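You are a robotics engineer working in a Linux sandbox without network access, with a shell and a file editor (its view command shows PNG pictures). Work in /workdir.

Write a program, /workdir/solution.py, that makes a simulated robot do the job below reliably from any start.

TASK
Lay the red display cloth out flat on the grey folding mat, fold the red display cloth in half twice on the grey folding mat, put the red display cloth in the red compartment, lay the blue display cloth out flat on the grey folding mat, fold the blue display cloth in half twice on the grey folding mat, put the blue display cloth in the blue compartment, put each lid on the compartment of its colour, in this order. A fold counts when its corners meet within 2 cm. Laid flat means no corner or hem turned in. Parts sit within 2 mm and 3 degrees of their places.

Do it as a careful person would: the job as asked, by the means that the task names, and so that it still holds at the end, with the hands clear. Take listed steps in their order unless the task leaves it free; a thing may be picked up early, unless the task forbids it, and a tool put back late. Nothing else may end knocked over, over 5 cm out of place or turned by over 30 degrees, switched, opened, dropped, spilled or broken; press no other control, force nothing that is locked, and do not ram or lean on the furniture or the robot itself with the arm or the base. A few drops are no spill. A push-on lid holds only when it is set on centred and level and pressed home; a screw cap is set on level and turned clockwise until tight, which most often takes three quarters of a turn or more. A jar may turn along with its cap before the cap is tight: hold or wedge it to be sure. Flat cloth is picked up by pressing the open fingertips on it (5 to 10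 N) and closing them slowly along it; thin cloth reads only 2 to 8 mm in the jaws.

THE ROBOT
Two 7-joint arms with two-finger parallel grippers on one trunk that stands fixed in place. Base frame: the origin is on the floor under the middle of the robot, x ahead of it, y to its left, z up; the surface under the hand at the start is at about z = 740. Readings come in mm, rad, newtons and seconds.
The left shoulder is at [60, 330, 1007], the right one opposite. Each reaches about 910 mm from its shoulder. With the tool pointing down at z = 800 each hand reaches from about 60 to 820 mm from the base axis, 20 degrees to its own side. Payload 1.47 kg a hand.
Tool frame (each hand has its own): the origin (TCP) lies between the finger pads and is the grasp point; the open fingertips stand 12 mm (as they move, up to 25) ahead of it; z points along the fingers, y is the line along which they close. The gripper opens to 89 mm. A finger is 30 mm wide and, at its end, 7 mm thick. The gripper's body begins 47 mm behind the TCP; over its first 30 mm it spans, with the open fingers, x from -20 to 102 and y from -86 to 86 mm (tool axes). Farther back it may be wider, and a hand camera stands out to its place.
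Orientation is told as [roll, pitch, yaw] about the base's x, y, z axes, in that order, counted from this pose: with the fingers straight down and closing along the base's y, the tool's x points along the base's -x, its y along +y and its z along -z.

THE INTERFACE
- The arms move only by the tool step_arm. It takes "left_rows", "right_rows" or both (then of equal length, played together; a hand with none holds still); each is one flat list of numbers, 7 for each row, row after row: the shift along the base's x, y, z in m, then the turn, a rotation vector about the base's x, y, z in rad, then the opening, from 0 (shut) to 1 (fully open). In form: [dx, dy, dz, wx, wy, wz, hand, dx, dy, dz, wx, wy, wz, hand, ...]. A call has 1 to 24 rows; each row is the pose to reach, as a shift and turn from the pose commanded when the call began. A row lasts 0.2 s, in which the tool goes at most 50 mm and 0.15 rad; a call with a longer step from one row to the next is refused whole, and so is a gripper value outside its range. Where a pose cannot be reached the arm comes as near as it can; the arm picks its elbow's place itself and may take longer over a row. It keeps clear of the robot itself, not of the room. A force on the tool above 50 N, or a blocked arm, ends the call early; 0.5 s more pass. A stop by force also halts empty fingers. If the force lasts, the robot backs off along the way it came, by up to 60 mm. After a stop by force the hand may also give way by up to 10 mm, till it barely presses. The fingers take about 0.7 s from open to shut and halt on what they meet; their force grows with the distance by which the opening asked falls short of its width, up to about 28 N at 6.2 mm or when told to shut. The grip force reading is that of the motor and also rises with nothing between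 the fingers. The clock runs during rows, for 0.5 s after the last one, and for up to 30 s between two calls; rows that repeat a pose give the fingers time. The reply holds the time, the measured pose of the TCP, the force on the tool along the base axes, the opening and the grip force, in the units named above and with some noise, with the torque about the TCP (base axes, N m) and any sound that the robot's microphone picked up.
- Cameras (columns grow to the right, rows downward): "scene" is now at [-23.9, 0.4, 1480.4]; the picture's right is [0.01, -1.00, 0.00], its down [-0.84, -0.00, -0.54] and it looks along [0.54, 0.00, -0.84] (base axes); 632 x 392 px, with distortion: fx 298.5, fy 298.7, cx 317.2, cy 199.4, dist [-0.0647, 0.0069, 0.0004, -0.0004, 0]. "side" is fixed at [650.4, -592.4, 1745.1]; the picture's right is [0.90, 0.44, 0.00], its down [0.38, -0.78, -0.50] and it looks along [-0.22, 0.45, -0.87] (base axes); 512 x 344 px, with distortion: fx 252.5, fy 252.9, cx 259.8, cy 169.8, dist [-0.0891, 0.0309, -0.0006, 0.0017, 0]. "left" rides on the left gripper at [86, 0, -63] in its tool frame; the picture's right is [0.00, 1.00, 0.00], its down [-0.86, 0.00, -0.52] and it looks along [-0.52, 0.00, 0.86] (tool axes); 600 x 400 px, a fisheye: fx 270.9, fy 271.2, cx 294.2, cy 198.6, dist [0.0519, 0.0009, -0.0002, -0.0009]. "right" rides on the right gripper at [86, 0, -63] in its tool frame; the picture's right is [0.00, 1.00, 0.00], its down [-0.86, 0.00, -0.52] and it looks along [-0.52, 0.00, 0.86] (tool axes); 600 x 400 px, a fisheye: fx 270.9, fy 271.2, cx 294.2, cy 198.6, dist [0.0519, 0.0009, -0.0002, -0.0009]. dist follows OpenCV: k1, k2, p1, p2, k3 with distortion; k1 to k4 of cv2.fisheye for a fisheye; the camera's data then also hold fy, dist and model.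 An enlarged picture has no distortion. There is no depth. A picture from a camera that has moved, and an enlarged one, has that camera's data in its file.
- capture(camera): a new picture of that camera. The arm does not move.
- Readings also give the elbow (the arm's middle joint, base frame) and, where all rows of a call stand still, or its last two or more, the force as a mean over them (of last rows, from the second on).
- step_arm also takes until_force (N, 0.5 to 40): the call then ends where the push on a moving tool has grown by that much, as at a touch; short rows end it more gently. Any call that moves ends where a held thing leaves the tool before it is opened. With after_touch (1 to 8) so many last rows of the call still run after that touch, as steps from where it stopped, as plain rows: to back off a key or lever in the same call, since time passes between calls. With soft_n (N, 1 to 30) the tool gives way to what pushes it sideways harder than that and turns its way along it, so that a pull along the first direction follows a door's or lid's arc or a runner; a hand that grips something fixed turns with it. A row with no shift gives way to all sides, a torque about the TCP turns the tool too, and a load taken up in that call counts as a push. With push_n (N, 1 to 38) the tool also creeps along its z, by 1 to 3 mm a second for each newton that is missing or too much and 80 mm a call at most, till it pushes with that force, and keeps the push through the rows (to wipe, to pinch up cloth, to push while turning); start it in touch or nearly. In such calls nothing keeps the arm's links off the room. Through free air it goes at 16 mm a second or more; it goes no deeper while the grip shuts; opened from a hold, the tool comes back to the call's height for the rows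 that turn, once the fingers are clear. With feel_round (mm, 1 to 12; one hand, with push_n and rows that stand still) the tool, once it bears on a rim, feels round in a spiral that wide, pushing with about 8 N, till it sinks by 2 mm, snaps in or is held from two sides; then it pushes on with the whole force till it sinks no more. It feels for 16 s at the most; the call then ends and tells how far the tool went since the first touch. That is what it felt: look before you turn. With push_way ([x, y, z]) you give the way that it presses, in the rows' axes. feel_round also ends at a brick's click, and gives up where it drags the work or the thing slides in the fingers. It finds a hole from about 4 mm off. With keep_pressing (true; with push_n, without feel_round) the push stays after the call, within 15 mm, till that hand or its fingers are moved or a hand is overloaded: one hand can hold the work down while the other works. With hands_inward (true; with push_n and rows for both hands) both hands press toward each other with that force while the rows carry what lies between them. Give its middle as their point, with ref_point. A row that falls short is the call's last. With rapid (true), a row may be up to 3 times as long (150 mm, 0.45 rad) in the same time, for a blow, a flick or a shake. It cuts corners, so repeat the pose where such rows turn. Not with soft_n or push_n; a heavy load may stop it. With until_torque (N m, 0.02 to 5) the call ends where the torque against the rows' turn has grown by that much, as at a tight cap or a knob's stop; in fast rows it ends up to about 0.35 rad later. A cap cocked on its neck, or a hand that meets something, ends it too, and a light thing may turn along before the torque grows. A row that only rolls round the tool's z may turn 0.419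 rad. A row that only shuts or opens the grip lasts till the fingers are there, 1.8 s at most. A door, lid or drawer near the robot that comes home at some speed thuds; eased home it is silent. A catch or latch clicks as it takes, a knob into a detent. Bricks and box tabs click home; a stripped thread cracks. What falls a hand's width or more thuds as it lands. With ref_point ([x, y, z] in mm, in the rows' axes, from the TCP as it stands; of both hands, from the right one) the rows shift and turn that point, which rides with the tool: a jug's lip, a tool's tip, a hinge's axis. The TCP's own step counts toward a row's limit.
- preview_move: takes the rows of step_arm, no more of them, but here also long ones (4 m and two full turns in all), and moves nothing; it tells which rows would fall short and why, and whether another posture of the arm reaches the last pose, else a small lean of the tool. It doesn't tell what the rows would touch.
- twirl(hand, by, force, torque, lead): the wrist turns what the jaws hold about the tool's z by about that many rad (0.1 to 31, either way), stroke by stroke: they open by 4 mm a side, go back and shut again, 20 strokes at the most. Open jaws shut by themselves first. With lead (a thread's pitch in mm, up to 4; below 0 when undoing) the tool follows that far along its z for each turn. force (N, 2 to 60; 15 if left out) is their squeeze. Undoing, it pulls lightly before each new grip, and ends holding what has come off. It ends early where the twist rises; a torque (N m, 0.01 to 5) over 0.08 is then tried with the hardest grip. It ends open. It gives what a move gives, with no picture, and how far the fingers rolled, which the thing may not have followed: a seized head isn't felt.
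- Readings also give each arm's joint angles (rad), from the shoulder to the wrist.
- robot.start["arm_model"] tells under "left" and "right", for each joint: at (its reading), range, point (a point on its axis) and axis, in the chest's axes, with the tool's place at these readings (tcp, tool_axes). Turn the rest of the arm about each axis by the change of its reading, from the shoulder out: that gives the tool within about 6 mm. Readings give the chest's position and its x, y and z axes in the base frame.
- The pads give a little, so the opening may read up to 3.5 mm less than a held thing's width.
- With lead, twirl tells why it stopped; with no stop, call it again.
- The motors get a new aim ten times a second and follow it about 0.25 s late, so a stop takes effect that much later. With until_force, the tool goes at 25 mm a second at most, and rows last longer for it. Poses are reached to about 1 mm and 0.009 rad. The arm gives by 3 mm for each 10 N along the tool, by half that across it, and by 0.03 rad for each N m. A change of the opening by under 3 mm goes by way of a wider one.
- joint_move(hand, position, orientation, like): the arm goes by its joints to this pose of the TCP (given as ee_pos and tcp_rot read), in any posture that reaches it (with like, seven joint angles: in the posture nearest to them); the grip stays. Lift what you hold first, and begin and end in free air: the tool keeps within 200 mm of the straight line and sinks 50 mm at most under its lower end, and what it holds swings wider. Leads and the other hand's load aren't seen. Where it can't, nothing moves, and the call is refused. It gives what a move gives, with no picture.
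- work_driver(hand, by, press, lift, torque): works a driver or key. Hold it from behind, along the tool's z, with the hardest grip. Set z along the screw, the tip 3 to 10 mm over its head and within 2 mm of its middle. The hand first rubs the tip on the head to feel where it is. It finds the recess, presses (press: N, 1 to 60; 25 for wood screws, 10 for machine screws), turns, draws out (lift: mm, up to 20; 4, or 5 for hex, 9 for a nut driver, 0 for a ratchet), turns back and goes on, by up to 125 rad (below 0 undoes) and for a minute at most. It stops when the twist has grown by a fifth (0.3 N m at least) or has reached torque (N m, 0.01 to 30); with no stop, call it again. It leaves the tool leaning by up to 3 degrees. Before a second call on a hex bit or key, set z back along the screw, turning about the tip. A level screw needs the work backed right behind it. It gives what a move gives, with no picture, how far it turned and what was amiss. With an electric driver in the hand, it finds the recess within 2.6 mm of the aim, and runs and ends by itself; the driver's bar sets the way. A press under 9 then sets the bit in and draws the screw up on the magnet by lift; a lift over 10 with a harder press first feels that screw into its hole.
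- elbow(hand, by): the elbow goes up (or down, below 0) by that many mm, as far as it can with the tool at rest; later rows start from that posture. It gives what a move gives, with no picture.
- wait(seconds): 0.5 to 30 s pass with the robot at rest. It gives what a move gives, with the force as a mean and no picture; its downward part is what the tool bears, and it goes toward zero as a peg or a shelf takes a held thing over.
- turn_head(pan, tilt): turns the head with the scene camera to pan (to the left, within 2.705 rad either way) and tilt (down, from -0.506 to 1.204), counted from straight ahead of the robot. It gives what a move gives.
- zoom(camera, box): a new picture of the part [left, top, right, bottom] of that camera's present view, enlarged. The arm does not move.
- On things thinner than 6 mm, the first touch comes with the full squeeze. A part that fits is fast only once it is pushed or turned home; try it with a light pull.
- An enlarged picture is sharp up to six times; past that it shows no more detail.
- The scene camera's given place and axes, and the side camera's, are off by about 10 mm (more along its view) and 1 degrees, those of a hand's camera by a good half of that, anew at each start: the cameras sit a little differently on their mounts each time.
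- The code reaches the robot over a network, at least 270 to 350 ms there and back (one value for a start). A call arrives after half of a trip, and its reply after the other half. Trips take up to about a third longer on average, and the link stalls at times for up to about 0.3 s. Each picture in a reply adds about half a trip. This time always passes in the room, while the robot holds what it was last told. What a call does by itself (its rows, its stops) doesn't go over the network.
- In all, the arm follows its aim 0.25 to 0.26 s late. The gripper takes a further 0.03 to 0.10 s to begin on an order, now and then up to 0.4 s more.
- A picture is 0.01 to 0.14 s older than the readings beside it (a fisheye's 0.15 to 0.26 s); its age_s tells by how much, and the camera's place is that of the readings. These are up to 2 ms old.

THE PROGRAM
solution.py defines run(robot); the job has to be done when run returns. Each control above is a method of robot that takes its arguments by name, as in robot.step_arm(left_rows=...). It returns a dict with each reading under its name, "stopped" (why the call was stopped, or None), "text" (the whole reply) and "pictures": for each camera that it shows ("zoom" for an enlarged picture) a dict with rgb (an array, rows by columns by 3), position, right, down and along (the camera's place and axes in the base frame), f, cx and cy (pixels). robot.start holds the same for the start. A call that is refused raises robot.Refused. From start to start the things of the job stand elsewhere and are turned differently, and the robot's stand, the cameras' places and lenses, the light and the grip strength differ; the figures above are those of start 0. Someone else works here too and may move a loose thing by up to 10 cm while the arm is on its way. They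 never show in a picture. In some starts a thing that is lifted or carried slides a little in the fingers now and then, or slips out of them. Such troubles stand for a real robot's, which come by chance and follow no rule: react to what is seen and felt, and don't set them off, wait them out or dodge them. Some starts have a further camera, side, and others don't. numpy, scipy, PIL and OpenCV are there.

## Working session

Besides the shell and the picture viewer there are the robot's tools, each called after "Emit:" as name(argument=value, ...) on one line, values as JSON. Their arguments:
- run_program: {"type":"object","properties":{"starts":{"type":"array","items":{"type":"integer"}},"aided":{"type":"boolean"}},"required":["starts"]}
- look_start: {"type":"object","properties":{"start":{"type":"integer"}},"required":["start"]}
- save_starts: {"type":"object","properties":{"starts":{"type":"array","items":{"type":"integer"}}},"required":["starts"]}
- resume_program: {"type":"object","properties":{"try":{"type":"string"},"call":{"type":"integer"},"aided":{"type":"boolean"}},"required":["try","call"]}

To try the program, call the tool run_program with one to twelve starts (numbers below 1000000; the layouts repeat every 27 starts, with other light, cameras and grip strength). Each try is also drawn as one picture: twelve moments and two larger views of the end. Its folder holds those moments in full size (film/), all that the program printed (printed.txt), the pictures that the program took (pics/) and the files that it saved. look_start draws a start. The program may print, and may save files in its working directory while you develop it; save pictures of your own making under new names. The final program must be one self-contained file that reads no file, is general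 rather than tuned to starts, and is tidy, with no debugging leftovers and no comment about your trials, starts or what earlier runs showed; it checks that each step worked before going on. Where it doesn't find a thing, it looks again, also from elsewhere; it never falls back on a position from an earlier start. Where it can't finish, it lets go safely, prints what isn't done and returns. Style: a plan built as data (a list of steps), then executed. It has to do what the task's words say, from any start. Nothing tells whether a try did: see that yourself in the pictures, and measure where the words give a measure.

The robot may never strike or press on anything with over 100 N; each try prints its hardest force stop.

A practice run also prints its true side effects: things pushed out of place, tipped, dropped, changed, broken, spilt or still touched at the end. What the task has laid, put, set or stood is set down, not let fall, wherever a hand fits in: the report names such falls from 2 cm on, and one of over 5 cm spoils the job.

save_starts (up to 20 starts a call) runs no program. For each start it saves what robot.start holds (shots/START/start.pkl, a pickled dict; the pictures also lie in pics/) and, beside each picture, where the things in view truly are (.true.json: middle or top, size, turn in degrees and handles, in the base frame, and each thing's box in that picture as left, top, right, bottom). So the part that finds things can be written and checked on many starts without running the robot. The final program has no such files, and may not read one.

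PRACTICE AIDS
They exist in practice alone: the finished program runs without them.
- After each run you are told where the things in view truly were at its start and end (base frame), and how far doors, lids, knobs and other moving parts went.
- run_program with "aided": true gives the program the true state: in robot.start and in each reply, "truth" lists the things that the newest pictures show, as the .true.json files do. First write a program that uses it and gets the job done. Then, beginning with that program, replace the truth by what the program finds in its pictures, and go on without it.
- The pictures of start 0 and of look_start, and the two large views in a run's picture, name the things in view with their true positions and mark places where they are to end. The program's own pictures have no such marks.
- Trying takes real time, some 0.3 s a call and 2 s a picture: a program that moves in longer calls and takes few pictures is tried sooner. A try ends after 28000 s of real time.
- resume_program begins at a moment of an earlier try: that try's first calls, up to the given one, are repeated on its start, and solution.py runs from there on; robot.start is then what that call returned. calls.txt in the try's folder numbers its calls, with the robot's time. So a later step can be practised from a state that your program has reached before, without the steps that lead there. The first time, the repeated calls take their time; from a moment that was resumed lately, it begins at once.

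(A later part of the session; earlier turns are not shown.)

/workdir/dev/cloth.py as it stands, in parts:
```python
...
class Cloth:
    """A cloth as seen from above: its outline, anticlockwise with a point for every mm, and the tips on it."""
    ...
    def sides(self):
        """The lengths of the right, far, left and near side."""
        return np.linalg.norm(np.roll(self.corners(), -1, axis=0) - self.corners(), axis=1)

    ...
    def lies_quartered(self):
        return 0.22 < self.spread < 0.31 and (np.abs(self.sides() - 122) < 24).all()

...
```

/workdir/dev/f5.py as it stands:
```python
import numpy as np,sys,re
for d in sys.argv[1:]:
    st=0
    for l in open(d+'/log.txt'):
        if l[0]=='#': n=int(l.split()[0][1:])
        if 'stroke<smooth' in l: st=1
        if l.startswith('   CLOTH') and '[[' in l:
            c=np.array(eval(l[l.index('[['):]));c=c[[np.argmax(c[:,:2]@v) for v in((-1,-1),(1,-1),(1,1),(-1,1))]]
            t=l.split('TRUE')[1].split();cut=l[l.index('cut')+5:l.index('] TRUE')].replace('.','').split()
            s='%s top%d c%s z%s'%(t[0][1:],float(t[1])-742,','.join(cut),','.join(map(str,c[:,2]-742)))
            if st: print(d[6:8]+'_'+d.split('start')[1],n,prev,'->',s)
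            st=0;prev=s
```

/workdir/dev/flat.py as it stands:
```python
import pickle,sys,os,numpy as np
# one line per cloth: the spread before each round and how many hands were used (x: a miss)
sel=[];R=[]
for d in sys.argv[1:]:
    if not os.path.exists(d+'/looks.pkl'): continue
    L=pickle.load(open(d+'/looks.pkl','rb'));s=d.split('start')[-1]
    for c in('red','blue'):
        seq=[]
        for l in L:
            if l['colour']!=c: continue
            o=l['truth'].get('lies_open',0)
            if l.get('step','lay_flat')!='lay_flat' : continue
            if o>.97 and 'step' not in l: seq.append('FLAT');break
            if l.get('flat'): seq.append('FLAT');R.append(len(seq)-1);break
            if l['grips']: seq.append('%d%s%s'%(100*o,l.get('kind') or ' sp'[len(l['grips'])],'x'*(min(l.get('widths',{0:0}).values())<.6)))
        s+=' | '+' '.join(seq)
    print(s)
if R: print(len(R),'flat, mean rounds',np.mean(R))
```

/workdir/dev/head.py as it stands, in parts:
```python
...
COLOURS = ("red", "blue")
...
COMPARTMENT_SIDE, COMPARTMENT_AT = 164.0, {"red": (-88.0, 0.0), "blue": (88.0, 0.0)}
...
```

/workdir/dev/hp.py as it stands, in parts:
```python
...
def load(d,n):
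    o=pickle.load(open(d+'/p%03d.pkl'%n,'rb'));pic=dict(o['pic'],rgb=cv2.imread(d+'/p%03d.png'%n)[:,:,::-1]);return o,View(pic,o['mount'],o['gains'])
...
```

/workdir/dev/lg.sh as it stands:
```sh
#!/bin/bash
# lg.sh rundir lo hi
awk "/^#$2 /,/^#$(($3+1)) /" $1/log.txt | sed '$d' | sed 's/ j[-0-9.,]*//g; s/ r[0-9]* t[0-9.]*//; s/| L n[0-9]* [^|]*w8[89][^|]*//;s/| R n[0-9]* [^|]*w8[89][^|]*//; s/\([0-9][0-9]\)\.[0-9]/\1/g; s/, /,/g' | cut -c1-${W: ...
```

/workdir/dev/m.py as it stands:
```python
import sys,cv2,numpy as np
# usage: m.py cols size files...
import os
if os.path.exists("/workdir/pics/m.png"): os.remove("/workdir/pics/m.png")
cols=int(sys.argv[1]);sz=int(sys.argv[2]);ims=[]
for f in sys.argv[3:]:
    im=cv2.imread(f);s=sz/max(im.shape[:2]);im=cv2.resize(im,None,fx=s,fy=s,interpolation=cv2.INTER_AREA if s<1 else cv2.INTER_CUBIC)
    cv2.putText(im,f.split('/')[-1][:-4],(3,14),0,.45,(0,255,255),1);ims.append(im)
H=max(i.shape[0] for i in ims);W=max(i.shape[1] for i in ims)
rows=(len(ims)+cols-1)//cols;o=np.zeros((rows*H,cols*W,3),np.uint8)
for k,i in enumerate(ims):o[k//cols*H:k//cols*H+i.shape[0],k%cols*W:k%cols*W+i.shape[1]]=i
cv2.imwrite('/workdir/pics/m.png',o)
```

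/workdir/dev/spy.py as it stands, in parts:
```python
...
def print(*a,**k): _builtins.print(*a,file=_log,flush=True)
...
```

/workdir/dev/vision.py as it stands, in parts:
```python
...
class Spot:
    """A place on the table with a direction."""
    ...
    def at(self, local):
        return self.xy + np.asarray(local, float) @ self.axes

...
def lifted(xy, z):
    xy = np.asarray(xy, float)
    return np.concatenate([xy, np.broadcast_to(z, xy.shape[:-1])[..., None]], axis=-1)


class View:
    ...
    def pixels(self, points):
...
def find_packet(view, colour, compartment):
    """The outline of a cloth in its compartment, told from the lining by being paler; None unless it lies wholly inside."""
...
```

Emit:
run_program(starts=[0,1,2,4,5,6,12,14,17,19,20,24], aided=true)

```text
start 0: the program ran to its end; ended at 577 s after 203 calls; force stops 0; side effects: none; picture: runs/043_start0/film.png
truly, at the start (base frame, mm): red display cloth middle [363.0, 347.0, 761.0], its own corners [[402.0, 351.0, 743.0], [421.0, 288.0, 744.0], [406.0, 251.0, 743.0], [281.0, 377.0, 742.0]], 24% lying open; grey folding mat top [440.0, 86.0, 742.0], turned -90.0 degrees; red compartment top [337.0, -197.0, 746.0], turned -90.0 degrees; blue display cloth middle [593.0, 396.0, 760.0], its own corners [[571.0, 419.0, 741.0], [584.0, 476.0, 759.0], [686.0, 464.0, 745.0], [531.0, 369.0, 760.0]], 22% lying open; blue compartment top [513.0, -197.0, 746.0], turned -90.0 degrees; red box lid middle [592.0, -411.0, 756.0], turned 166.0 degrees; blue box lid middle [346.0, -426.0, 756.0], turned -175.0 degrees; cloth box middle [425.0, -197.0, 762.0], turned -90.0 degrees
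truly, at the end (base frame, mm): red display cloth middle [514.0, 158.0, 748.0], its own corners [[572.0, 225.0, 755.0], [572.0, 218.0, 745.0], [560.0, 224.0, 746.0], [547.0, 223.0, 747.0]], 26% lying open; grey folding mat top [440.0, 86.0, 742.0], turned -90.0 degrees; red compartment top [337.0, -197.0, 746.0], turned -90.0 degrees; blue display cloth middle [593.0, 396.0, 760.0], its own corners [[571.0, 419.0, 741.0], [584.0, 476.0, 759.0], [686.0, 464.0, 745.0], [531.0, 369.0, 760.0]], 22% lying open; blue compartment top [513.0, -197.0, 746.0], turned -90.0 degrees; red box lid middle [592.0, -411.0, 756.0], turned 166.0 degrees; blue box lid middle [346.0, -426.0, 756.0], turned -175.0 degrees; cloth box middle [425.0, -197.0, 762.0], turned -90.0 degrees

start 1: the program ran to its end; ended at 555 s after 195 calls; force stops 0; side effects: none; picture: runs/043_start1/film.png
truly, at the start (base frame, mm): red display cloth middle [380.0, 241.0, 761.0], its own corners [[408.0, 240.0, 741.0], [431.0, 178.0, 755.0], [381.0, 147.0, 741.0], [429.0, 313.0, 741.0]], 20% lying open; grey folding mat top [490.0, -64.0, 742.0], turned -90.0 degrees; red compartment top [387.0, -347.0, 746.0], turned -90.0 degrees; blue display cloth middle [625.0, 241.0, 758.0], its own corners [[593.0, 259.0, 743.0], [595.0, 328.0, 754.0], [597.0, 331.0, 743.0], [695.0, 175.0, 742.0]], 27% lying open; blue compartment top [563.0, -347.0, 746.0], turned -90.0 degrees; red box lid middle [632.0, -575.0, 756.0], turned 83.0 degrees; blue box lid middle [403.0, -572.0, 756.0], turned -116.0 degrees; cloth box middle [475.0, -347.0, 762.0], turned -90.0 degrees
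truly, at the end (base frame, mm): red display cloth middle [387.0, -346.0, 751.0], its own corners [[329.0, -287.0, 759.0], [329.0, -282.0, 747.0], [325.0, -282.0, 749.0], [323.0, -293.0, 756.0]], 27% lying open; grey folding mat top [490.0, -64.0, 742.0], turned -90.0 degrees; red compartment top [387.0, -347.0, 746.0], turned -90.0 degrees; blue display cloth middle [479.0, -61.0, 744.0], its own corners [[606.0, -184.0, 743.0], [605.0, 70.0, 743.0], [352.0, 60.0, 750.0], [350.0, -188.0, 743.0]], 96% lying open; blue compartment top [563.0, -347.0, 746.0], turned -90.0 degrees; red box lid middle [632.0, -575.0, 756.0], turned 83.0 degrees; blue box lid middle [403.0, -572.0, 756.0], turned -116.0 degrees; cloth box middle [475.0, -347.0, 762.0], turned -90.0 degrees

start 2: the program ran to its end; ended at 601 s after 213 calls; force stops 0; side effects: display cloth blue is still touched; picture: runs/043_start2/film.png
truly, at the start (base frame, mm): red display cloth middle [585.0, 423.0, 760.0], its own corners [[606.0, 408.0, 741.0], [622.0, 351.0, 760.0], [584.0, 317.0, 741.0], [546.0, 505.0, 741.0]], 21% lying open; grey folding mat top [640.0, 86.0, 742.0], turned -90.0 degrees; red compartment top [537.0, -197.0, 746.0], turned -90.0 degrees; blue display cloth middle [784.0, 397.0, 758.0], its own corners [[757.0, 434.0, 742.0], [774.0, 485.0, 758.0], [900.0, 467.0, 741.0], [766.0, 307.0, 742.0]], 31% lying open; blue compartment top [713.0, -197.0, 746.0], turned -90.0 degrees; red box lid middle [824.0, -422.0, 756.0], turned -76.0 degrees; blue box lid middle [568.0, -455.0, 756.0], turned -102.0 degrees; cloth box middle [625.0, -197.0, 762.0], turned -90.0 degrees
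truly, at the end (base frame, mm): red display cloth middle [538.0, -202.0, 751.0], its own corners [[478.0, -140.0, 751.0], [477.0, -138.0, 753.0], [482.0, -137.0, 760.0], [485.0, -137.0, 747.0]], 26% lying open; grey folding mat top [640.0, 86.0, 742.0], turned -90.0 degrees; red compartment top [537.0, -197.0, 746.0], turned -90.0 degrees; blue display cloth middle [714.0, -195.0, 752.0], its own corners [[650.0, -145.0, 750.0], [667.0, -118.0, 747.0], [671.0, -144.0, 766.0], [651.0, -142.0, 751.0]], 24% lying open; blue compartment top [713.0, -197.0, 746.0], turned -90.0 degrees; red box lid middle [824.0, -422.0, 756.0], turned -76.0 degrees; blue box lid middle [568.0, -455.0, 756.0], turned -102.0 degrees; cloth box middle [625.0, -197.0, 762.0], turned -90.0 degrees

start 4: the program ran to its end; ended at 594 s after 214 calls; force stops 0; side effects: display cloth blue is still touched; picture: runs/043_start4/film.png
truly, at the start (base frame, mm): red display cloth middle [428.0, 343.0, 761.0], its own corners [[455.0, 323.0, 741.0], [434.0, 263.0, 758.0], [375.0, 241.0, 744.0], [394.0, 419.0, 742.0]], 24% lying open; grey folding mat top [490.0, 86.0, 742.0], turned -90.0 degrees; red compartment top [387.0, -197.0, 746.0], turned -90.0 degrees; blue display cloth middle [621.0, 428.0, 761.0], its own corners [[603.0, 453.0, 742.0], [625.0, 504.0, 753.0], [720.0, 486.0, 741.0], [545.0, 415.0, 741.0]], 22% lying open; blue compartment top [563.0, -197.0, 746.0], turned -90.0 degrees; red box lid middle [598.0, -419.0, 756.0], turned 156.0 degrees; blue box lid middle [378.0, -419.0, 756.0], turned -90.0 degrees; cloth box middle [475.0, -197.0, 762.0], turned -90.0 degrees
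truly, at the end (base frame, mm): red display cloth middle [381.0, -199.0, 751.0], its own corners [[310.0, -144.0, 756.0], [313.0, -151.0, 758.0], [318.0, -147.0, 762.0], [316.0, -144.0, 747.0]], 26% lying open; grey folding mat top [490.0, 86.0, 742.0], turned -90.0 degrees; red compartment top [387.0, -197.0, 746.0], turned -90.0 degrees; blue display cloth middle [562.0, -203.0, 753.0], its own corners [[506.0, -135.0, 747.0], [514.0, -133.0, 752.0], [504.0, -147.0, 747.0], [503.0, -157.0, 748.0]], 22% lying open; blue compartment top [563.0, -197.0, 746.0], turned -90.0 degrees; red box lid middle [598.0, -419.0, 756.0], turned 156.0 degrees; blue box lid middle [378.0, -419.0, 756.0], turned -90.0 degrees; cloth box middle [475.0, -197.0, 762.0], turned -90.0 degrees

start 5: the program ran to its end; ended at 571 s after 199 calls; force stops 0; side effects: display cloth blue is still touched; picture: runs/043_start5/film.png
truly, at the start (base frame, mm): red display cloth middle [469.0, 235.0, 756.0], its own corners [[495.0, 223.0, 742.0], [491.0, 168.0, 749.0], [411.0, 131.0, 748.0], [556.0, 242.0, 741.0]], 25% lying open; grey folding mat top [490.0, -64.0, 742.0], turned -90.0 degrees; red compartment top [387.0, -347.0, 746.0], turned -90.0 degrees; blue display cloth middle [595.0, 196.0, 758.0], its own corners [[572.0, 228.0, 743.0], [578.0, 295.0, 762.0], [622.0, 293.0, 749.0], [649.0, 104.0, 743.0]], 28% lying open; blue compartment top [563.0, -347.0, 746.0], turned -90.0 degrees; red box lid middle [762.0, -580.0, 756.0], turned -136.0 degrees; blue box lid middle [466.0, -611.0, 756.0], turned 5.0 degrees; cloth box middle [475.0, -347.0, 762.0], turned -90.0 degrees
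truly, at the end (base frame, mm): red display cloth middle [390.0, -349.0, 751.0], its own corners [[336.0, -293.0, 747.0], [324.0, -290.0, 757.0], [323.0, -285.0, 763.0], [347.0, -286.0, 747.0]], 28% lying open; grey folding mat top [490.0, -64.0, 742.0], turned -90.0 degrees; red compartment top [387.0, -347.0, 746.0], turned -90.0 degrees; blue display cloth middle [479.0, -62.0, 909.0], its own corners [[485.0, 51.0, 1021.0], [485.0, -180.0, 1013.0], [497.0, -167.0, 791.0], [491.0, 52.0, 789.0]], 9% lying open; blue compartment top [563.0, -347.0, 746.0], turned -90.0 degrees; red box lid middle [762.0, -580.0, 756.0], turned -136.0 degrees; blue box lid middle [466.0, -611.0, 756.0], turned 5.0 degrees; cloth box middle [475.0, -347.0, 762.0], turned -90.0 degrees

start 6: the program ran to its end; ended at 537 s after 172 calls; force stops 0; side effects: display cloth red is still touched; picture: runs/043_start6/film.png
truly, at the start (base frame, mm): red display cloth middle [502.0, 316.0, 763.0], its own corners [[526.0, 314.0, 742.0], [557.0, 274.0, 752.0], [484.0, 218.0, 741.0], [514.0, 385.0, 811.0]], 17% lying open; grey folding mat top [590.0, 36.0, 742.0], turned -90.0 degrees; red compartment top [487.0, -247.0, 746.0], turned -90.0 degrees; blue display cloth middle [655.0, 340.0, 757.0], its own corners [[626.0, 366.0, 741.0], [628.0, 425.0, 755.0], [673.0, 426.0, 749.0], [633.0, 243.0, 755.0]], 26% lying open; blue compartment top [663.0, -247.0, 746.0], turned -90.0 degrees; red box lid middle [741.0, -482.0, 756.0], turned 63.0 degrees; blue box lid middle [488.0, -485.0, 756.0], turned -117.0 degrees; cloth box middle [575.0, -247.0, 762.0], turned -90.0 degrees
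truly, at the end (base frame, mm): red display cloth middle [498.0, -67.0, 763.0], its own corners [[448.0, -4.0, 749.0], [436.0, -8.0, 748.0], [438.0, -12.0, 746.0], [440.0, -11.0, 743.0]], 21% lying open; grey folding mat top [590.0, 36.0, 742.0], turned -90.0 degrees; red compartment top [487.0, -247.0, 746.0], turned -90.0 degrees; blue display cloth middle [655.0, 340.0, 757.0], its own corners [[626.0, 366.0, 741.0], [628.0, 425.0, 755.0], [673.0, 426.0, 749.0], [633.0, 243.0, 755.0]], 26% lying open; blue compartment top [663.0, -247.0, 746.0], turned -90.0 degrees; red box lid middle [741.0, -482.0, 756.0], turned 63.0 degrees; blue box lid middle [488.0, -485.0, 756.0], turned -117.0 degrees; cloth box middle [575.0, -247.0, 762.0], turned -90.0 degrees

start 12: the program ran to its end; ended at 548 s after 187 calls; force stops 0; side effects: none; picture: runs/043_start12/film.png
truly, at the start (base frame, mm): red display cloth middle [513.0, 293.0, 756.0], its own corners [[529.0, 293.0, 742.0], [522.0, 239.0, 741.0], [473.0, 188.0, 741.0], [581.0, 354.0, 760.0]], 28% lying open; grey folding mat top [540.0, -14.0, 742.0], turned -90.0 degrees; red compartment top [437.0, -297.0, 746.0], turned -90.0 degrees; blue display cloth middle [613.0, 294.0, 760.0], its own corners [[590.0, 311.0, 741.0], [587.0, 373.0, 762.0], [635.0, 382.0, 741.0], [531.0, 275.0, 768.0]], 23% lying open; blue compartment top [613.0, -297.0, 746.0], turned -90.0 degrees; red box lid middle [723.0, -538.0, 756.0], turned -145.0 degrees; blue box lid middle [469.0, -505.0, 756.0], turned -87.0 degrees; cloth box middle [525.0, -297.0, 762.0], turned -90.0 degrees
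truly, at the end (base frame, mm): red display cloth middle [456.0, -62.0, 751.0], its own corners [[513.0, -4.0, 743.0], [501.0, 4.0, 743.0], [508.0, 7.0, 749.0], [505.0, 5.0, 751.0]], 26% lying open; grey folding mat top [540.0, -14.0, 742.0], turned -90.0 degrees; red compartment top [437.0, -297.0, 746.0], turned -90.0 degrees; blue display cloth middle [614.0, 293.0, 759.0], its own corners [[590.0, 310.0, 741.0], [586.0, 372.0, 764.0], [635.0, 382.0, 741.0], [534.0, 281.0, 741.0]], 24% lying open; blue compartment top [613.0, -297.0, 746.0], turned -90.0 degrees; red box lid middle [723.0, -538.0, 756.0], turned -145.0 degrees; blue box lid middle [469.0, -505.0, 756.0], turned -87.0 degrees; cloth box middle [525.0, -297.0, 762.0], turned -90.0 degrees

start 14: the program ran to its end; ended at 566 s after 188 calls; force stops 0; side effects: none; picture: runs/043_start14/film.png
truly, at the start (base frame, mm): red display cloth middle [364.0, 158.0, 758.0], its own corners [[410.0, 174.0, 743.0], [441.0, 124.0, 753.0], [321.0, 41.0, 744.0], [348.0, 232.0, 761.0]], 27% lying open; grey folding mat top [440.0, -114.0, 742.0], turned -90.0 degrees; red compartment top [337.0, -397.0, 746.0], turned -90.0 degrees; blue display cloth middle [606.0, 197.0, 759.0], its own corners [[587.0, 214.0, 742.0], [613.0, 260.0, 742.0], [709.0, 243.0, 743.0], [636.0, 126.0, 741.0]], 22% lying open; blue compartment top [513.0, -397.0, 746.0], turned -90.0 degrees; red box lid middle [589.0, -642.0, 756.0], turned -169.0 degrees; blue box lid middle [351.0, -633.0, 756.0], turned -167.0 degrees; cloth box middle [425.0, -397.0, 762.0], turned -90.0 degrees
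truly, at the end (base frame, mm): red display cloth middle [511.0, -116.0, 745.0], its own corners [[557.0, -248.0, 743.0], [586.0, 4.0, 743.0], [581.0, 3.0, 749.0], [565.0, -242.0, 751.0]], 50% lying open; grey folding mat top [440.0, -114.0, 742.0], turned -90.0 degrees; red compartment top [337.0, -397.0, 746.0], turned -90.0 degrees; blue display cloth middle [606.0, 197.0, 759.0], its own corners [[587.0, 214.0, 742.0], [613.0, 260.0, 742.0], [709.0, 243.0, 743.0], [636.0, 126.0, 741.0]], 22% lying open; blue compartment top [513.0, -397.0, 746.0], turned -90.0 degrees; red box lid middle [589.0, -642.0, 756.0], turned -169.0 degrees; blue box lid middle [351.0, -633.0, 756.0], turned -167.0 degrees; cloth box middle [425.0, -397.0, 762.0], turned -90.0 degrees

start 17: the program ran to its end; ended at 535 s after 181 calls; force stops 0; side effects: display cloth red is still touched; picture: runs/043_start17/film.png
truly, at the start (base frame, mm): red display cloth middle [357.0, 250.0, 757.0], its own corners [[415.0, 264.0, 743.0], [439.0, 208.0, 741.0], [390.0, 131.0, 761.0], [260.0, 303.0, 741.0]], 37% lying open; grey folding mat top [490.0, -14.0, 742.0], turned -90.0 degrees; red compartment top [387.0, -297.0, 746.0], turned -90.0 degrees; blue display cloth middle [639.0, 256.0, 759.0], its own corners [[607.0, 273.0, 741.0], [618.0, 333.0, 754.0], [672.0, 357.0, 763.0], [559.0, 261.0, 741.0]], 25% lying open; blue compartment top [563.0, -297.0, 746.0], turned -90.0 degrees; red box lid middle [736.0, -549.0, 756.0], turned 4.0 degrees; blue box lid middle [399.0, -511.0, 756.0], turned 92.0 degrees
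truly, at the end (base frame, mm): red display cloth middle [404.0, 25.0, 747.0], its own corners [[507.0, 91.0, 743.0], [280.0, 133.0, 743.0], [482.0, 67.0, 757.0], [460.0, -139.0, 756.0]], 50% lying open; grey folding mat top [490.0, -14.0, 742.0], turned -90.0 degrees; red compartment top [387.0, -297.0, 746.0], turned -90.0 degrees; blue display cloth middle [639.0, 256.0, 759.0], its own corners [[607.0, 273.0, 741.0], [618.0, 333.0, 754.0], [672.0, 357.0, 763.0], [559.0, 261.0, 741.0]], 25% lying open; blue compartment top [563.0, -297.0, 746.0], turned -90.0 degrees; red box lid middle [736.0, -549.0, 756.0], turned 4.0 degrees; blue box lid middle [399.0, -511.0, 756.0], turned 92.0 degrees; cloth box middle [475.0, -297.0, 762.0], turned -90.0 degrees

start 19: the program ran to its end; ended at 573 s after 188 calls; force stops 0; side effects: display cloth red is still touched; picture: runs/043_start19/film.png
truly, at the start (base frame, mm): red display cloth middle [352.0, 232.0, 758.0], its own corners [[381.0, 215.0, 742.0], [377.0, 164.0, 747.0], [293.0, 129.0, 741.0], [340.0, 291.0, 759.0]], 22% lying open; grey folding mat top [440.0, -114.0, 742.0], turned -90.0 degrees; red compartment top [337.0, -397.0, 746.0], turned -90.0 degrees; blue display cloth middle [625.0, 154.0, 760.0], its own corners [[588.0, 179.0, 741.0], [611.0, 235.0, 750.0], [668.0, 257.0, 745.0], [571.0, 105.0, 779.0]], 22% lying open; blue compartment top [513.0, -397.0, 746.0], turned -90.0 degrees; red box lid middle [528.0, -625.0, 756.0], turned -89.0 degrees; blue box lid middle [318.0, -595.0, 756.0], turned -95.0 degrees; cloth box middle [425.0, -397.0, 762.0], turned -90.0 degrees
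truly, at the end (base frame, mm): red display cloth middle [488.0, -104.0, 989.0], its own corners [[484.0, -112.0, 869.0], [472.0, 86.0, 1022.0], [525.0, -105.0, 917.0], [481.0, -299.0, 1030.0]], 27% lying open; grey folding mat top [440.0, -114.0, 742.0], turned -90.0 degrees; red compartment top [337.0, -397.0, 746.0], turned -90.0 degrees; blue display cloth middle [625.0, 154.0, 760.0], its own corners [[588.0, 179.0, 741.0], [611.0, 235.0, 750.0], [668.0, 257.0, 745.0], [571.0, 105.0, 779.0]], 22% lying open; blue compartment top [513.0, -397.0, 746.0], turned -90.0 degrees; red box lid middle [528.0, -625.0, 756.0], turned -89.0 degrees; blue box lid middle [318.0, -595.0, 756.0], turned -95.0 degrees; cloth box middle [425.0, -397.0, 762.0], turned -90.0 degrees

start 20: the program ran to its end; ended at 629 s after 200 calls; force stops 0; side effects: display cloth blue is still touched; picture: runs/043_start20/film.png
truly, at the start (base frame, mm): red display cloth middle [378.0, 362.0, 757.0], its own corners [[404.0, 331.0, 741.0], [395.0, 277.0, 752.0], [261.0, 318.0, 741.0], [452.0, 399.0, 754.0]], 27% lying open; grey folding mat top [490.0, 36.0, 742.0], turned -90.0 degrees; red compartment top [387.0, -247.0, 746.0], turned -90.0 degrees; blue display cloth middle [604.0, 343.0, 760.0], its own corners [[591.0, 356.0, 742.0], [611.0, 407.0, 752.0], [674.0, 432.0, 741.0], [534.0, 368.0, 741.0]], 21% lying open; blue compartment top [563.0, -247.0, 746.0], turned -90.0 degrees; red box lid middle [594.0, -493.0, 756.0], turned 100.0 degrees; blue box lid middle [388.0, -455.0, 756.0], turned -177.0 degrees; cloth box middle [475.0, -247.0, 762.0], turned -90.0 degrees
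truly, at the end (base frame, mm): red display cloth middle [384.0, -252.0, 751.0], its own corners [[325.0, -193.0, 747.0], [325.0, -194.0, 753.0], [320.0, -190.0, 757.0], [329.0, -189.0, 759.0]], 28% lying open; grey folding mat top [490.0, 36.0, 742.0], turned -90.0 degrees; red compartment top [387.0, -247.0, 746.0], turned -90.0 degrees; blue display cloth middle [487.0, 20.0, 746.0], its own corners [[376.0, -99.0, 764.0], [378.0, 135.0, 755.0], [608.0, 151.0, 743.0], [616.0, -95.0, 755.0]], 90% lying open; blue compartment top [563.0, -247.0, 746.0], turned -90.0 degrees; red box lid middle [594.0, -493.0, 756.0], turned 100.0 degrees; blue box lid middle [388.0, -455.0, 756.0], turned -177.0 degrees; cloth box middle [475.0, -247.0, 762.0], turned -90.0 degrees

start 24: the program ran to its end; ended at 533 s after 158 calls; force stops 0; side effects: none; picture: runs/043_start24/film.png
truly, at the start (base frame, mm): red display cloth middle [389.0, 294.0, 758.0], its own corners [[435.0, 298.0, 742.0], [474.0, 261.0, 756.0], [387.0, 181.0, 741.0], [339.0, 359.0, 741.0]], 28% lying open; grey folding mat top [490.0, -14.0, 742.0], turned -90.0 degrees; red compartment top [387.0, -297.0, 746.0], turned -90.0 degrees; blue display cloth middle [557.0, 285.0, 759.0], its own corners [[528.0, 309.0, 741.0], [558.0, 370.0, 742.0], [565.0, 375.0, 741.0], [601.0, 183.0, 743.0]], 30% lying open; blue compartment top [563.0, -297.0, 746.0], turned -90.0 degrees; red box lid middle [729.0, -518.0, 756.0], turned -11.0 degrees; blue box lid middle [448.0, -540.0, 756.0], turned 176.0 degrees; cloth box middle [475.0, -297.0, 762.0], turned -90.0 degrees
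truly, at the end (base frame, mm): red display cloth middle [522.0, -19.0, 745.0], its own corners [[579.0, 108.0, 754.0], [573.0, -138.0, 759.0], [582.0, -148.0, 749.0], [584.0, 106.0, 743.0]], 50% lying open; grey folding mat top [490.0, -14.0, 742.0], turned -90.0 degrees; red compartment top [387.0, -297.0, 746.0], turned -90.0 degrees; blue display cloth middle [557.0, 285.0, 759.0], its own corners [[528.0, 309.0, 741.0], [558.0, 370.0, 742.0], [565.0, 375.0, 741.0], [601.0, 183.0, 743.0]], 30% lying open; blue compartment top [563.0, -297.0, 746.0], turned -90.0 degrees; red box lid middle [729.0, -518.0, 756.0], turned -11.0 degrees; blue box lid middle [448.0, -540.0, 756.0], turned 176.0 degrees; cloth box middle [475.0, -297.0, 762.0], turned -90.0 degrees
```

```bash
cd /workdir; nproc; uptime; S=1 python3 dev/story.py runs/043*; python3 dev/flat.py runs/043* | cut -c1-200;  python3 dev/f5.py runs/043* | awk '{ if ($3+0>0.85 && $8+0>0 && ($8+0<$3-0.02 || substr($9,4)+0>25)) print; n++} END {print n}'
```

```text
2
 05:34:08 up 16:44,  0 users,  load average: 0.07, 0.07, 0.08
0:
  r73 (10,14,11)(-15,-1,15) R24(14,14,9) L15(-12,5,8) 26N relq[8,-240,14|-6,-251,0] <BUNCH> relq[1,12,4|-20,2,21] M20:17/20[-11,5,2|5,11,0|-8,12,14] M5:19/19 wall[-12,7,1|7,10,0|1,10,12] X126 the box has moved. X137 four [127  88 148  99] -8,-10,1|-4,24,0|0,21,9 
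  r176 (-11,7,14)(-14,3,14) R7(-3,7,13) L14(-12,4,10) 14R relq[-27,4,2|-5,0,24] 
1:
  r91 (-14,10,10)(13,-9,-4) R5(-1,4,8) L21(16,-8,-4) 14R relq[19,-251,5|16,-254,-3] <BUNCH> relq[9,-5,5|13,-17,12] M25:23/24[18,-6,-3|11,-5,5|16,-17,6] M8:21/22 wall[16,-5,-2|6,-1,4|10,-10,5] B10:13/15[0,4,2|-11,6,9|-5,0,12] OK <miss> 
12:
  r63 (2,5,2)(0,-2,6) R5(3,4,1) L3(0,-1,6) 26N relq[5,1,7|6,-5,8] M29:22/23[0,0,2|16,9,2|22,4,4] X92  
  r144 (2,8,7)(-4,-2,2) R17(12,8,-1) L5(-4,-1,2) 14R relq[14,-4,14|-1,-6,17] M26:21/22[-4,0,2|17,1,7|11,5,9] X173  
14:
  r77 (-9,4,18)(-11,-12,8) R13(-8,-6,6) L9(1,-9,11) 26R relq[-3,4,4|-2,-9,11] M15:14/14[3,-5,5|-1,5,4|7,-6,9] M15:14/14 wall[2,-6,4|1,3,5|6,-11,7] X134 the red cloth does not lie folded in its compartment. 
  r176 (-1,13,11)(-5,-2,9) 
17:
  r108 <miss> (-20,1,15)(-13,-5,18) R8(-9,-1,18) L5(-4,-3,13) 14R relq[6,4,0|12,-12,22] X145 four [134 137 146 137] -2,-1,2|11,4,-1|16,-14,18 
19:
  r105 (7,19,5)(-12,0,19) R19(11,15,-1) L8(0,1,12) 14N relq[-9,-3,9|-11,-2,20] M14:9/14[0,2,10|-8,-3,7|-6,-2,13] M5:9/14 wall[1,6,12|-60,100,7|-67,109,4] X161 the red cloth does not lie folded in its compartment. 
2:
  r57 (-9,6,13)(-9,-2,12) R8(3,6,11) L3(3,-1,12) 26R relq[-2,-251,10|-9,-256,0] <BUNCH> relq[9,3,6|6,-7,13] M14:14/17[9,-1,3|10,2,4|13,-6,9] M9:14/17 wall[8,0,2|11,3,3|11,-1,7] B4:8/13[-3,6,4|-1,8,6|0,3,13] OK 
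  b163 (7,3,6)(-3,1,4) R7(7,3,6) L6(-5,2,4) 14N relq[-3,1,8|-6,-23,21] M9:24/29[-4,2,4|-3,0,5|-1,-22,19] M7:24/29 wall[-4,3,3|-1,1,3|3,-14,18] 
20:
  r69 (2,1,5)(-11,-11,19) R5(3,1,4) L4(3,-5,14) 26N relq[12,2,13|-13,-11,19] M13:14/17[8,-4,5|14,1,9|11,-5,9] M7:14/16 wall[6,-3,5|12,1,9|9,-6,10] B8:9/13[-1,0,6|3,5,10|4,-4,12] OK <miss> <miss> 
24:
  r146 (-20,15,9)(-14,0,14) 
4:
  r66 (2,9,7)(-3,-3,14) R9(7,4,0) L7(9,-5,12) 26N relq[7,-9,17|9,-22,15] M25:26/30[12,-5,8|9,-7,11|12,-23,15] M15:29/33 wall[10,1,6|7,-1,7|12,-10,10] B8:9/15[0,6,9|-7,3,11|-3,-2,15] OK 
  b171 (7,10,6)(-4,2,4) R20(13,11,-2) L8(-5,1,4) 14R relq[14,-2,0|5,-4,10] M22:21/21[-5,1,1|16,-2,0|12,-3,7] M3:20/20 wall[-6,1,1|16,-3,0|16,-7,6] 
5:
  r91 (2,8,-3)(-9,-1,18) R5(2,3,-1) L8(4,-3,15) 14R relq[13,-5,16|16,-8,17] M24:20/23[10,-2,0|20,1,12|18,7,12] M2:22/25 wall[5,4,1|13,15,10|14,17,13] B9:24/29[-7,11,0|-4,23,10|1,24,16] OK <miss> 
6:
  r132 (6,3,0)(-18,1,11) R3(6,2,1) L4(-6,1,10) 26R relq[2,4,12|2,-10,12] M16:15/15[-1,1,4|4,5,7|7,-10,9] M13:11/13 
0 | 24s 28s 44d 53t FLAT | 
1 | 20s 30s 24s 30d 48t 74h FLAT | 27s 63d 57hx 61h
12 | 28s 42d 53h FLAT | 
14 | 27s 45d 46t 46h FLAT | 
17 | 37s 45d 47t 62h 83h 94S FLAT | 
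19 | 22s 33d 52h 79h 71h 98S FLAT | 
2 | 21s 56h FLAT | 31s 56d 77h 85h FLAT
20 | 27s 67d 53h FLAT | 21s 42d 47tx 50h 94Sx 93S 68h
24 | 28s 34d 21s 36d 39t 45s 39d 35t 86h 93S FLAT | 
4 | 24s 56hx 56h FLAT | 22s 37d 47s 62h 86h FLAT
5 | 25s 38d 50t 69h 96S FLAT | 28s 49d 32s 49dx 52s 42d 51t
6 | 17s 31s 42d 52h 74h 75h 75hx 73s 56d 54h FLAT | 
14 flat, mean rounds 5.071428571428571
43_19 73 .97 top11 c8,3,6,2 z8,4,1,1 -> .71 top40 c18,6,2,14 z7,4,1,1
43_20 194 .93 top14 c2,1,1,2 z12,1,1,13 -> .68 top60 c16,13,1,8 z3,0,1,13
25
```

```bash
cd /workdir; fs=""; for s in 2 4 17 0 5 12; do for n in $(grep "GAP.*four', 743" runs/043_start$s/log.txt | sed 's/^   GAP (\([0-9]*\).*/\1/' ); do echo -n "$s:$n "; done; done; echo; grep -E "check_packet.*zoom" runs/043*/log.txt | cut -c1-60 | tr '\n' ' '; dev/lg.sh runs/043_start0 122 128; sed -n '/^def innermost_hem/,/^def /p; /^def find_box/,/^def /p; /^def find_packet/,/^def /p' dev/vision.py
```

```text
2:98 2:104 2:192 2:198 4:95 4:101 4:200 4:206 0:113 0:119 5:121 5:127 12:92 12:173 
runs/043_start1/log.txt:#150 look_down<check_packet zoom['ri runs/043_start14/log.txt:#127 look_down<check_packet zoom['r runs/043_start19/log.txt:#154 look_down<check_packet zoom['r runs/043_start2/log.txt:#117 look_down<check_packet zoom['ri runs/043_start2/log.txt:#211 look_down<check_packet zoom['ri runs/043_start20/log.txt:#117 look_down<check_packet zoom['r runs/043_start4/log.txt:#114 look_down<check_packet zoom['ri runs/043_start5/log.txt:#140 look_down<check_packet zoom['ri #122 pinch<carry_packet  | R n2 [461,196,783] F[1,-1,0] w3.2 g28
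#123 carry_packet<stow  | R n18 [316,-54,809] F[0,-1,1] w3.2 g27
#124 box_stands<carry_packet zoom['scene']
   BOXFIT [ 8.84 -1.17  0.  ] 0.55
#125 carry_packet<stow zoom['right']
   SNAP ('wall',125,'red',[[298,46,743],[291,34,744],[288,53,743],[288,47,755]],801,3.2)
#126 carry_packet<stow zoom['scene']
Could not put the red cloth in the red compartment: the box has moved.
#127 let_go  | R n2 [313,-27,860] F[0,0,-1] w3.2 g28
#128 let_go  | R n4 [315,-24,780] F[-1,-1,6] w3.2 g28
def find_box(view, near):
    top = TopView(view, near, 520, BOX_FLOOR + 15, 2)
    options = []
    for red, blue in product(*(framed_squares(top, colour) for colour in COLOURS)):
        if abs(np.linalg.norm(blue.xy - red.xy) - BOX_SIZE[0] / 2) < 40:
            options.append(BOX.fit(view, Spot(*(red.xy + blue.xy) / 2, heading(blue.xy - red.xy)), (28, 14, 7, 3)))
    return max(options, key=lambda option: option[1], default=(None, 0.0))


class Lid:
    """A lid in space: the middle of its top and its turn."""

    def __init__(self, colour, middle, turn, seen=0.0):
        self.colour, self.middle, self.turn, self.seen = colour, middle, turn, seen
        self.xy, self.z, self.yaw = middle[:2], middle[2], heading(turn.apply([1, 0, 0]))
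        self.tilt = np.arccos(min(turn.apply([0, 0, 1])[2], 1.0))

    @staticmethod
    def level(colour, spot, z):
        return Lid(colour, lifted(spot.xy, z), Rotation.from_euler("z", spot.yaw))

    def moved(self, shift, turn):
        return Lid(self.colour, self.middle + shift, turn * self.turn, self.seen)

    def fit(self, view, reaches=(12, 7, 4, 3)):
        """The lid as the view shows it, going by the edge of its coloured inlay."""
        lid, origin = self, Spot(0, 0, 0)

        def misses(change):
            return edges.misses(origin, view.relative_to(lid.middle + change[:3], Rotation.from_rotvec(change[3:]) * lid.turn))

        for reach in reaches:
            edges = Edges(view.relative_to(lid.middle, lid.turn), origin, lid_inlay(self.colour), reach)
            if len(edges.z) < 12:
                return Lid(self.colour, self.middle, self.turn)
            spread = np.repeat([30.0, 0.3], 3)
            change = least_squares(lambda v: np.r_[misses(v), v / spread], np.zeros(6),
                                   loss="cauchy", f_scale=reach / 5, x_scale=spread, max_nfev=30).x
            seen = np.sum(np.abs(misses(change)) < 1.5) / edges.tried
            lid = Lid(self.colour, lid.middle + change[:3], Rotation.from_rotvec(change[3:]) * lid.turn, seen)
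        return lid


def find_lid(view, colour, near, z):
def find_packet(view, colour, compartment):
    """The outline of a cloth in its compartment, told from the lining by being paler; None unless it lies wholly inside."""
    rim = TopView(view, compartment.xy, 130, BOX_TOP, 1)
    on_rim = np.abs(np.abs(compartment.local(rim.xy)).max(axis=-1) - COMPARTMENT_SIDE / 2 - 3) < 2
    top = TopView(view, compartment.xy, 120, BOX_FLOOR + 4, 1)
    out = np.abs(compartment.local(top.xy)).max(axis=-1)
    rgb = np.log(cv2.GaussianBlur(top.colours.rgb, (0, 0), 1) + 0.5)
    depth = rgb.max(axis=-1) - 1.1 * rgb.min(axis=-1)
    depth -= np.median(depth[out < 30])
    lining = np.percentile(depth[out < COMPARTMENT_SIDE / 2 - 4], 85)
    if lining < 0.13 or rim.colours.shows[colour][on_rim].mean() > 0.02:
        return None
    pale = top.colours.shows[colour] & (depth > -0.13) & (depth < 0.38 * lining)
    top.colours.shows[colour] = cv2.morphologyEx(pale.astype(np.uint8), cv2.MORPH_OPEN, np.ones((5, 5)))
    return max((outline for outline, _ in top.patches(colour)), key=len, default=None)


def innermost_hem(view, corner, along, inward, z):
def innermost_hem(view, corner, along, inward, z):
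    """How far in from a corner of the outline the innermost layer ends. Its hem is a straight step from shade to light."""
    depths, runs, slopes = np.arange(-4, 46, 0.5), np.arange(16.0, 48.0), np.arange(-0.3, 0.31, 0.03)
    insets = depths + slopes[:, None, None] * (runs[:, None] - runs.mean())
    points = lifted(corner + runs[:, None, None] * along + insets[..., None] * inward, z)
    light = np.log(view.colours(points.reshape(-1, len(depths), 3)).rgb.sum(axis=-1) + 9)
    steps = gaussian_filter1d(light, 1.6, order=1) - gaussian_filter1d(light, 4, order=1)
    steps = steps.reshape(len(slopes), 4, -1, len(depths)).mean(axis=2).min(axis=1)
    peaks = find_peaks(steps.max(axis=0), height=0.006, distance=6)[0]
    return max((depths[k] - 20 * slopes[steps[:, k].argmax()] for k in peaks), default=0.0)


def squared_corner(points, yaw, outward):
```

```bash
cd /workdir; r=runs/043_start; n=$(grep -B4 "^Could" ${r}17/log.txt | grep zoom | head -1 | sed 's/^#\([0-9]*\).*/\1/'); python3 dev/m.py 4 360 ${r}2/p192.png ${r}4/p095.png ${r}17/p$n.png ${r}0/p126.png ${r}1/p150.png ${r}14/p127.png ${r}19/p154.png ${r}2/p117.png ${r}2/p211.png ${r}20/p117.png ${r}4/p114.png ${r}5/p140.png; grep -h "pinch<carry" runs/043*/log.txt | grep -o ' w[0-9]\.[0-9]' | tr -d '\n'; echo; grep -h -A1 "box_stands" runs/04[0-3]*/log.txt | grep BOXFIT | sed 's/BOXFIT//; s/\(\.[0-9]\)[0-9] /\1 /g' | tr -s ' ' | tr -d '\n'
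```

```text
 w3.6 w3.2 w3.1 w3.1 w8.6 w5.7 w3.6 w2.9 w3.5 w3.5 w3.4 w3.3 w3.6 w3.3 w3.3 w3.3 w4.0 w4.0 w3.7 w3.7 w6.0 w4.7
 [ 1.8 -1.9 -0. ] 0.7 [ 1.8 -1.9 -0. ] 0.99 [ 0.3 -0.7 -0. ] 0.69 [-2.7 -1.4 -0. ] 0.67 [ 2.0 -1.4 -0. ] 0.71 [ 3.2 -0.2 0. ] 0.6 [ 3.3 -0.3 0. ] 0.72 [-1.0 -1.4 -0. ] 0.79 [-0.7 -1.1 0. ] 0.95 [-0.8 -2.0 -0. ] 0.5 [ 1.5 -1.6 -0. ] 0.5 [ 0.9 -1.5 0. ] 0.99 [-2.7 -1.3 -0. ] 0.73 [-3.0 -1.9 0. ] 0.8 [-1.9 -1.0 -0. ] 0.45 [-2.5 -1.4 0. ] 0.78 [-3.4 -1.2 -0. ] 0.77 [-3.9 -1.1 -0. ] 0.98 [ 0.7 -0.8 0. ] 0.4 [ 0.6 -0.7 0. ] 0.4 [-1.4 -0.8 -0. ] 0.51 [-1.5 -0.7 -0. ] 0.5 [-1.4 -1.0 -0. ] 0.5 [-1.7 -1.2 -0. ] 0.49 [-1.0 -2.5 -0. ] 0.53 [ 0.0 -1.6 -0. ] 0.44 [ 0.4 -1.5 -0. ] 0.49 [ 0.5 -1.7 0. ] 0.95 [ 6.6 -4.1 -0. ] 0.61 [-2.5 -1.2 -0. ] 0.56 [-2.8 -1.3 0. ] 0.97 [-3.1 -0.7 -0. ] 0.63 [-1.8 -1.1 0. ] 0.71 [ 0.4 -1.8 0. ] 0.52 [ 0.2 -2.1 0. ] 0.52 [ 2.3 -2.4 -0. ] 0.63 [ 0.5 -1.4 -0. ] 0.45 [ 1.2 -0.9 -0. ] 0.31 [ 1.2 -1.5 -0. ] 0.78 [ 0.3 -1.1 -0. ] 0.44 [-0.4 -0.7 0. ] 0.98 [ 0.1 -1.6 -0. ] 0.36 [-0.6 -1.9 0. ] 0.94 [ 1.0 -1.6 -0. ] 0.48 [ 0.8 -1.7 -0. ] 0.49 [ 2.8 -0.8 -0. ] 0.52 [ 2.5 -1.1 0. ] 0.97 [-1.2 -1.5 -0. ] 0.44 [-1.5 -1.4 0. ] 0.96 [ 8.8 -1.1 0. ] 0.55 [ 1.9 -0.3 0. ] 0.45 [ 1.2 -0.8 -0. ] 0.45 [ 4.8 0.4 -0. ] 0.33 [ 0.0 -2.2 -0. ] 0.49 [ 3.2 -2.0 0. ] 0.8 [-1.9 -0.9 -0. ] 0.44 [ 2.7 -0.6 -0. ] 0.51 [ 2.5 -0.7 0. ] 0.99 [-0.8 -1.3 0. ] 0.47
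```

View /workdir/pics/m.png

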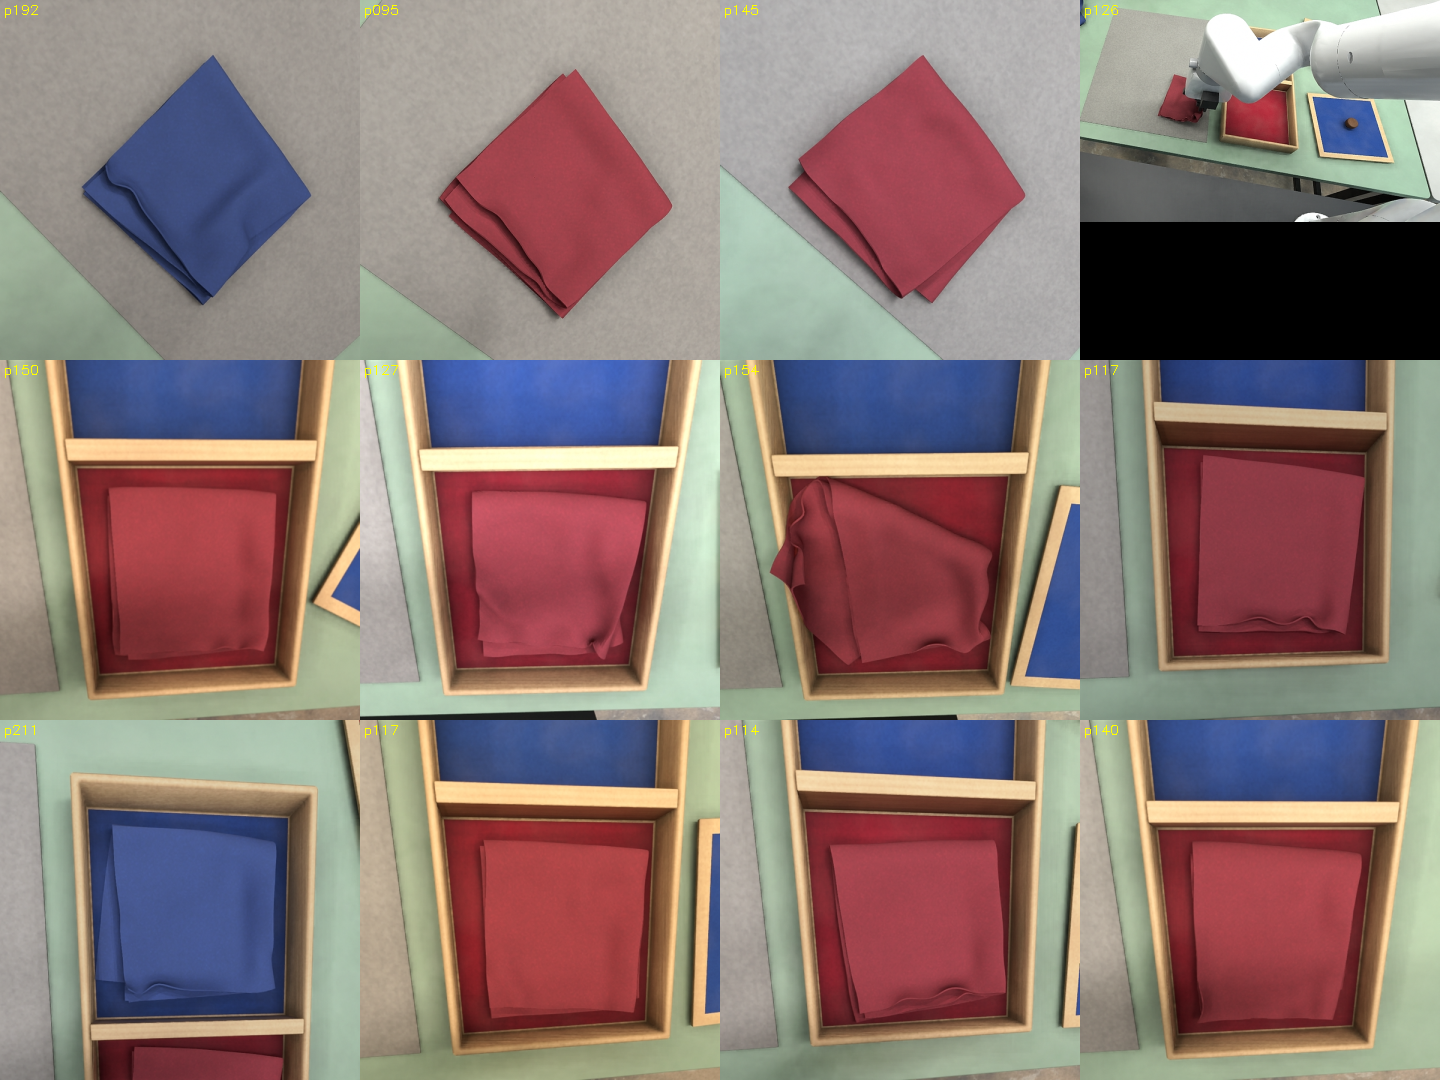

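```bash
cd /workdir; cat dev/hp.py; python3 - <<'E'
import re,glob,collections
T=collections.Counter();N=collections.Counter();R=collections.Counter()
for f in glob.glob('runs/043*/log.txt'):
    t0=r0=0
    for l in open(f):
        m=re.match(r'#\d+ (\S*) (\S*).* r(\d+) t([\d.]*)',l)
        if m:
            k=m[1]+('*' if not m[4] else '');R[k]+=int(m[3])-r0;r0=int(m[3]);N[k]+=1
            if m[4]: T[k]+=float(m[4])-t0;t0=float(m[4])
for k,v in R.most_common(18): print('%-28s n%4d sim%5.0f real%5.0f'%(k,N[k],T[k],v))
print(sum(T.values()),sum(R.values()))
E
cat > /tmp/t.py <<'E'
exec(open('/workdir/dev/hp.py').read())
import glob,re
for f in sorted(glob.glob('runs/04[0-3]*/log.txt')):
    for l in open(f):
        if 'look_down<check_packet' in l and 'zoom' in l:
            o,v=load(f[:-7]+'p%03d.pkl'%int(l.split()[0][1:]));box=Spot(*o['box'])
            c=min(COLOURS,key=lambda c:np.linalg.norm(v.pixels(lifted(box.at(COMPARTMENT_AT[c]),750))-np.array(v.picture['rgb'].shape[1::-1])/2))
            out=find_packet(v,c,Spot(*box.at(COMPARTMENT_AT[c]),box.yaw))
            if out is None or not Cloth(out).lies_quartered() or '043' in f: print(f[5:-8],l.split()[0],c,out is not None and (round(Cloth(out).spread,3),Cloth(out).sides().round()))
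E
python3 /tmp/t.py
```

```text
import pickle,glob,sys,numpy as np
exec(''.join(open(f'/workdir/dev/{n}.py').read() for n in('head','motion','vision','cloth')))
def load(d,n):
    o=pickle.load(open(d+'/p%03d.pkl'%n,'rb'));pic=dict(o['pic'],rgb=cv2.imread(d+'/p%03d.png'%n)[:,:,::-1]);return o,View(pic,o['mount'],o['gains'])
def tile(v,c,half=40,z=746,label='',size=270):
    mid=c[:,:2].mean(0)-10;g=2*half/size;t=TopView(v,mid,half,z,g);L=np.log(t.colours.rgb.max(-1)+4)
    L=cv2.GaussianBlur(L,(0,0),1.2);hp=L-cv2.medianBlur((L*45).astype(np.uint8),41)/45.
    im=np.clip(150+hp*500,0,255).astype(np.uint8);im=cv2.cvtColor(im,cv2.COLOR_GRAY2BGR)[:size,:size].copy()
    for p,q in zip(v.hits(v.rays(c),z),c): cv2.circle(im,tuple(int(x) for x in (p-mid+half)/g),2,(0,255,0) if q[2]<c[:,2].max() else (0,0,255),-1)
    im=np.ascontiguousarray(im.transpose(1,0,2)[::-1,::-1]);cv2.putText(im,label,(2,12),0,.42,(0,255,255),1);return im
def sheet(ims,cols):
    ims=ims+[ims[0]*0]*(-len(ims)%cols);cv2.imwrite('/workdir/pics/m.png',np.vstack([np.hstack(ims[i:i+cols]) for i in range(0,len(ims),cols)]))
if __name__=='__main__':
    ims=[]
    for d in sorted(glob.glob('runs/035*')):
        for l in pickle.load(open(d+'/looks.pkl','rb')):
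            if l['step']=='stow':
                o,v=load(d,l['n']);c=np.array(l['truth']['own_corners']);ims.append(tile(v,c,label=d[-2:]+l['colour'][0]+str((v.position-c.mean(0)).astype(int))))
    sheet(ims[:21],7);print(v.picture['rgb'].shape,v.focal)
pinch<lay_flat               n 400 sim 1896 real 6284
spread_out<lay_flat          n 179 sim  593 real 2593
pinch<fold_over              n 113 sim  563 real 1853
drag_out<lay_flat            n  74 sim  275 real 1208
stroke<smooth_corners        n 110 sim  567 real 1110
stroke<fold_over             n  68 sim  291 real  729
look_down<see_cloth          n 206 sim  623 real  697
pinch<carry_packet           n  33 sim  139 real  554
carry_packet<stow            n  27 sim  109 real  547
fold_over<quarter            n  48 sim   97 real  448
release<spread_out           n  58 sim  122 real  430
fold_over<halve              n  51 sim  114 real  393
look_down<see_cloth*         n 206 sim    0 real  386
stroke<quarter               n  29 sim  112 real  312
release<drag_out             n  38 sim   84 real  276
release<fold_over            n  35 sim   74 real  274
press_crease<fold_again      n  22 sim  100 real  238
look_down<survey             n  72 sim  320 real  237
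6739.100000000002 20178
(600, 600, 3) [841.7 841.7]Traceback (most recent call last):
  File "/tmp/t.py", line 6, in <module>
    o,v=load(f[:-7]+'p%03d.pkl'%int(l.split()[0][1:]));box=Spot(*o['box'])
        ~~~~^^^^^^^^^^^^^^^^^^^^^^^^^^^^^^^^^^^^^^^^^^
TypeError: load() missing 1 required positional argument: 'n'
```

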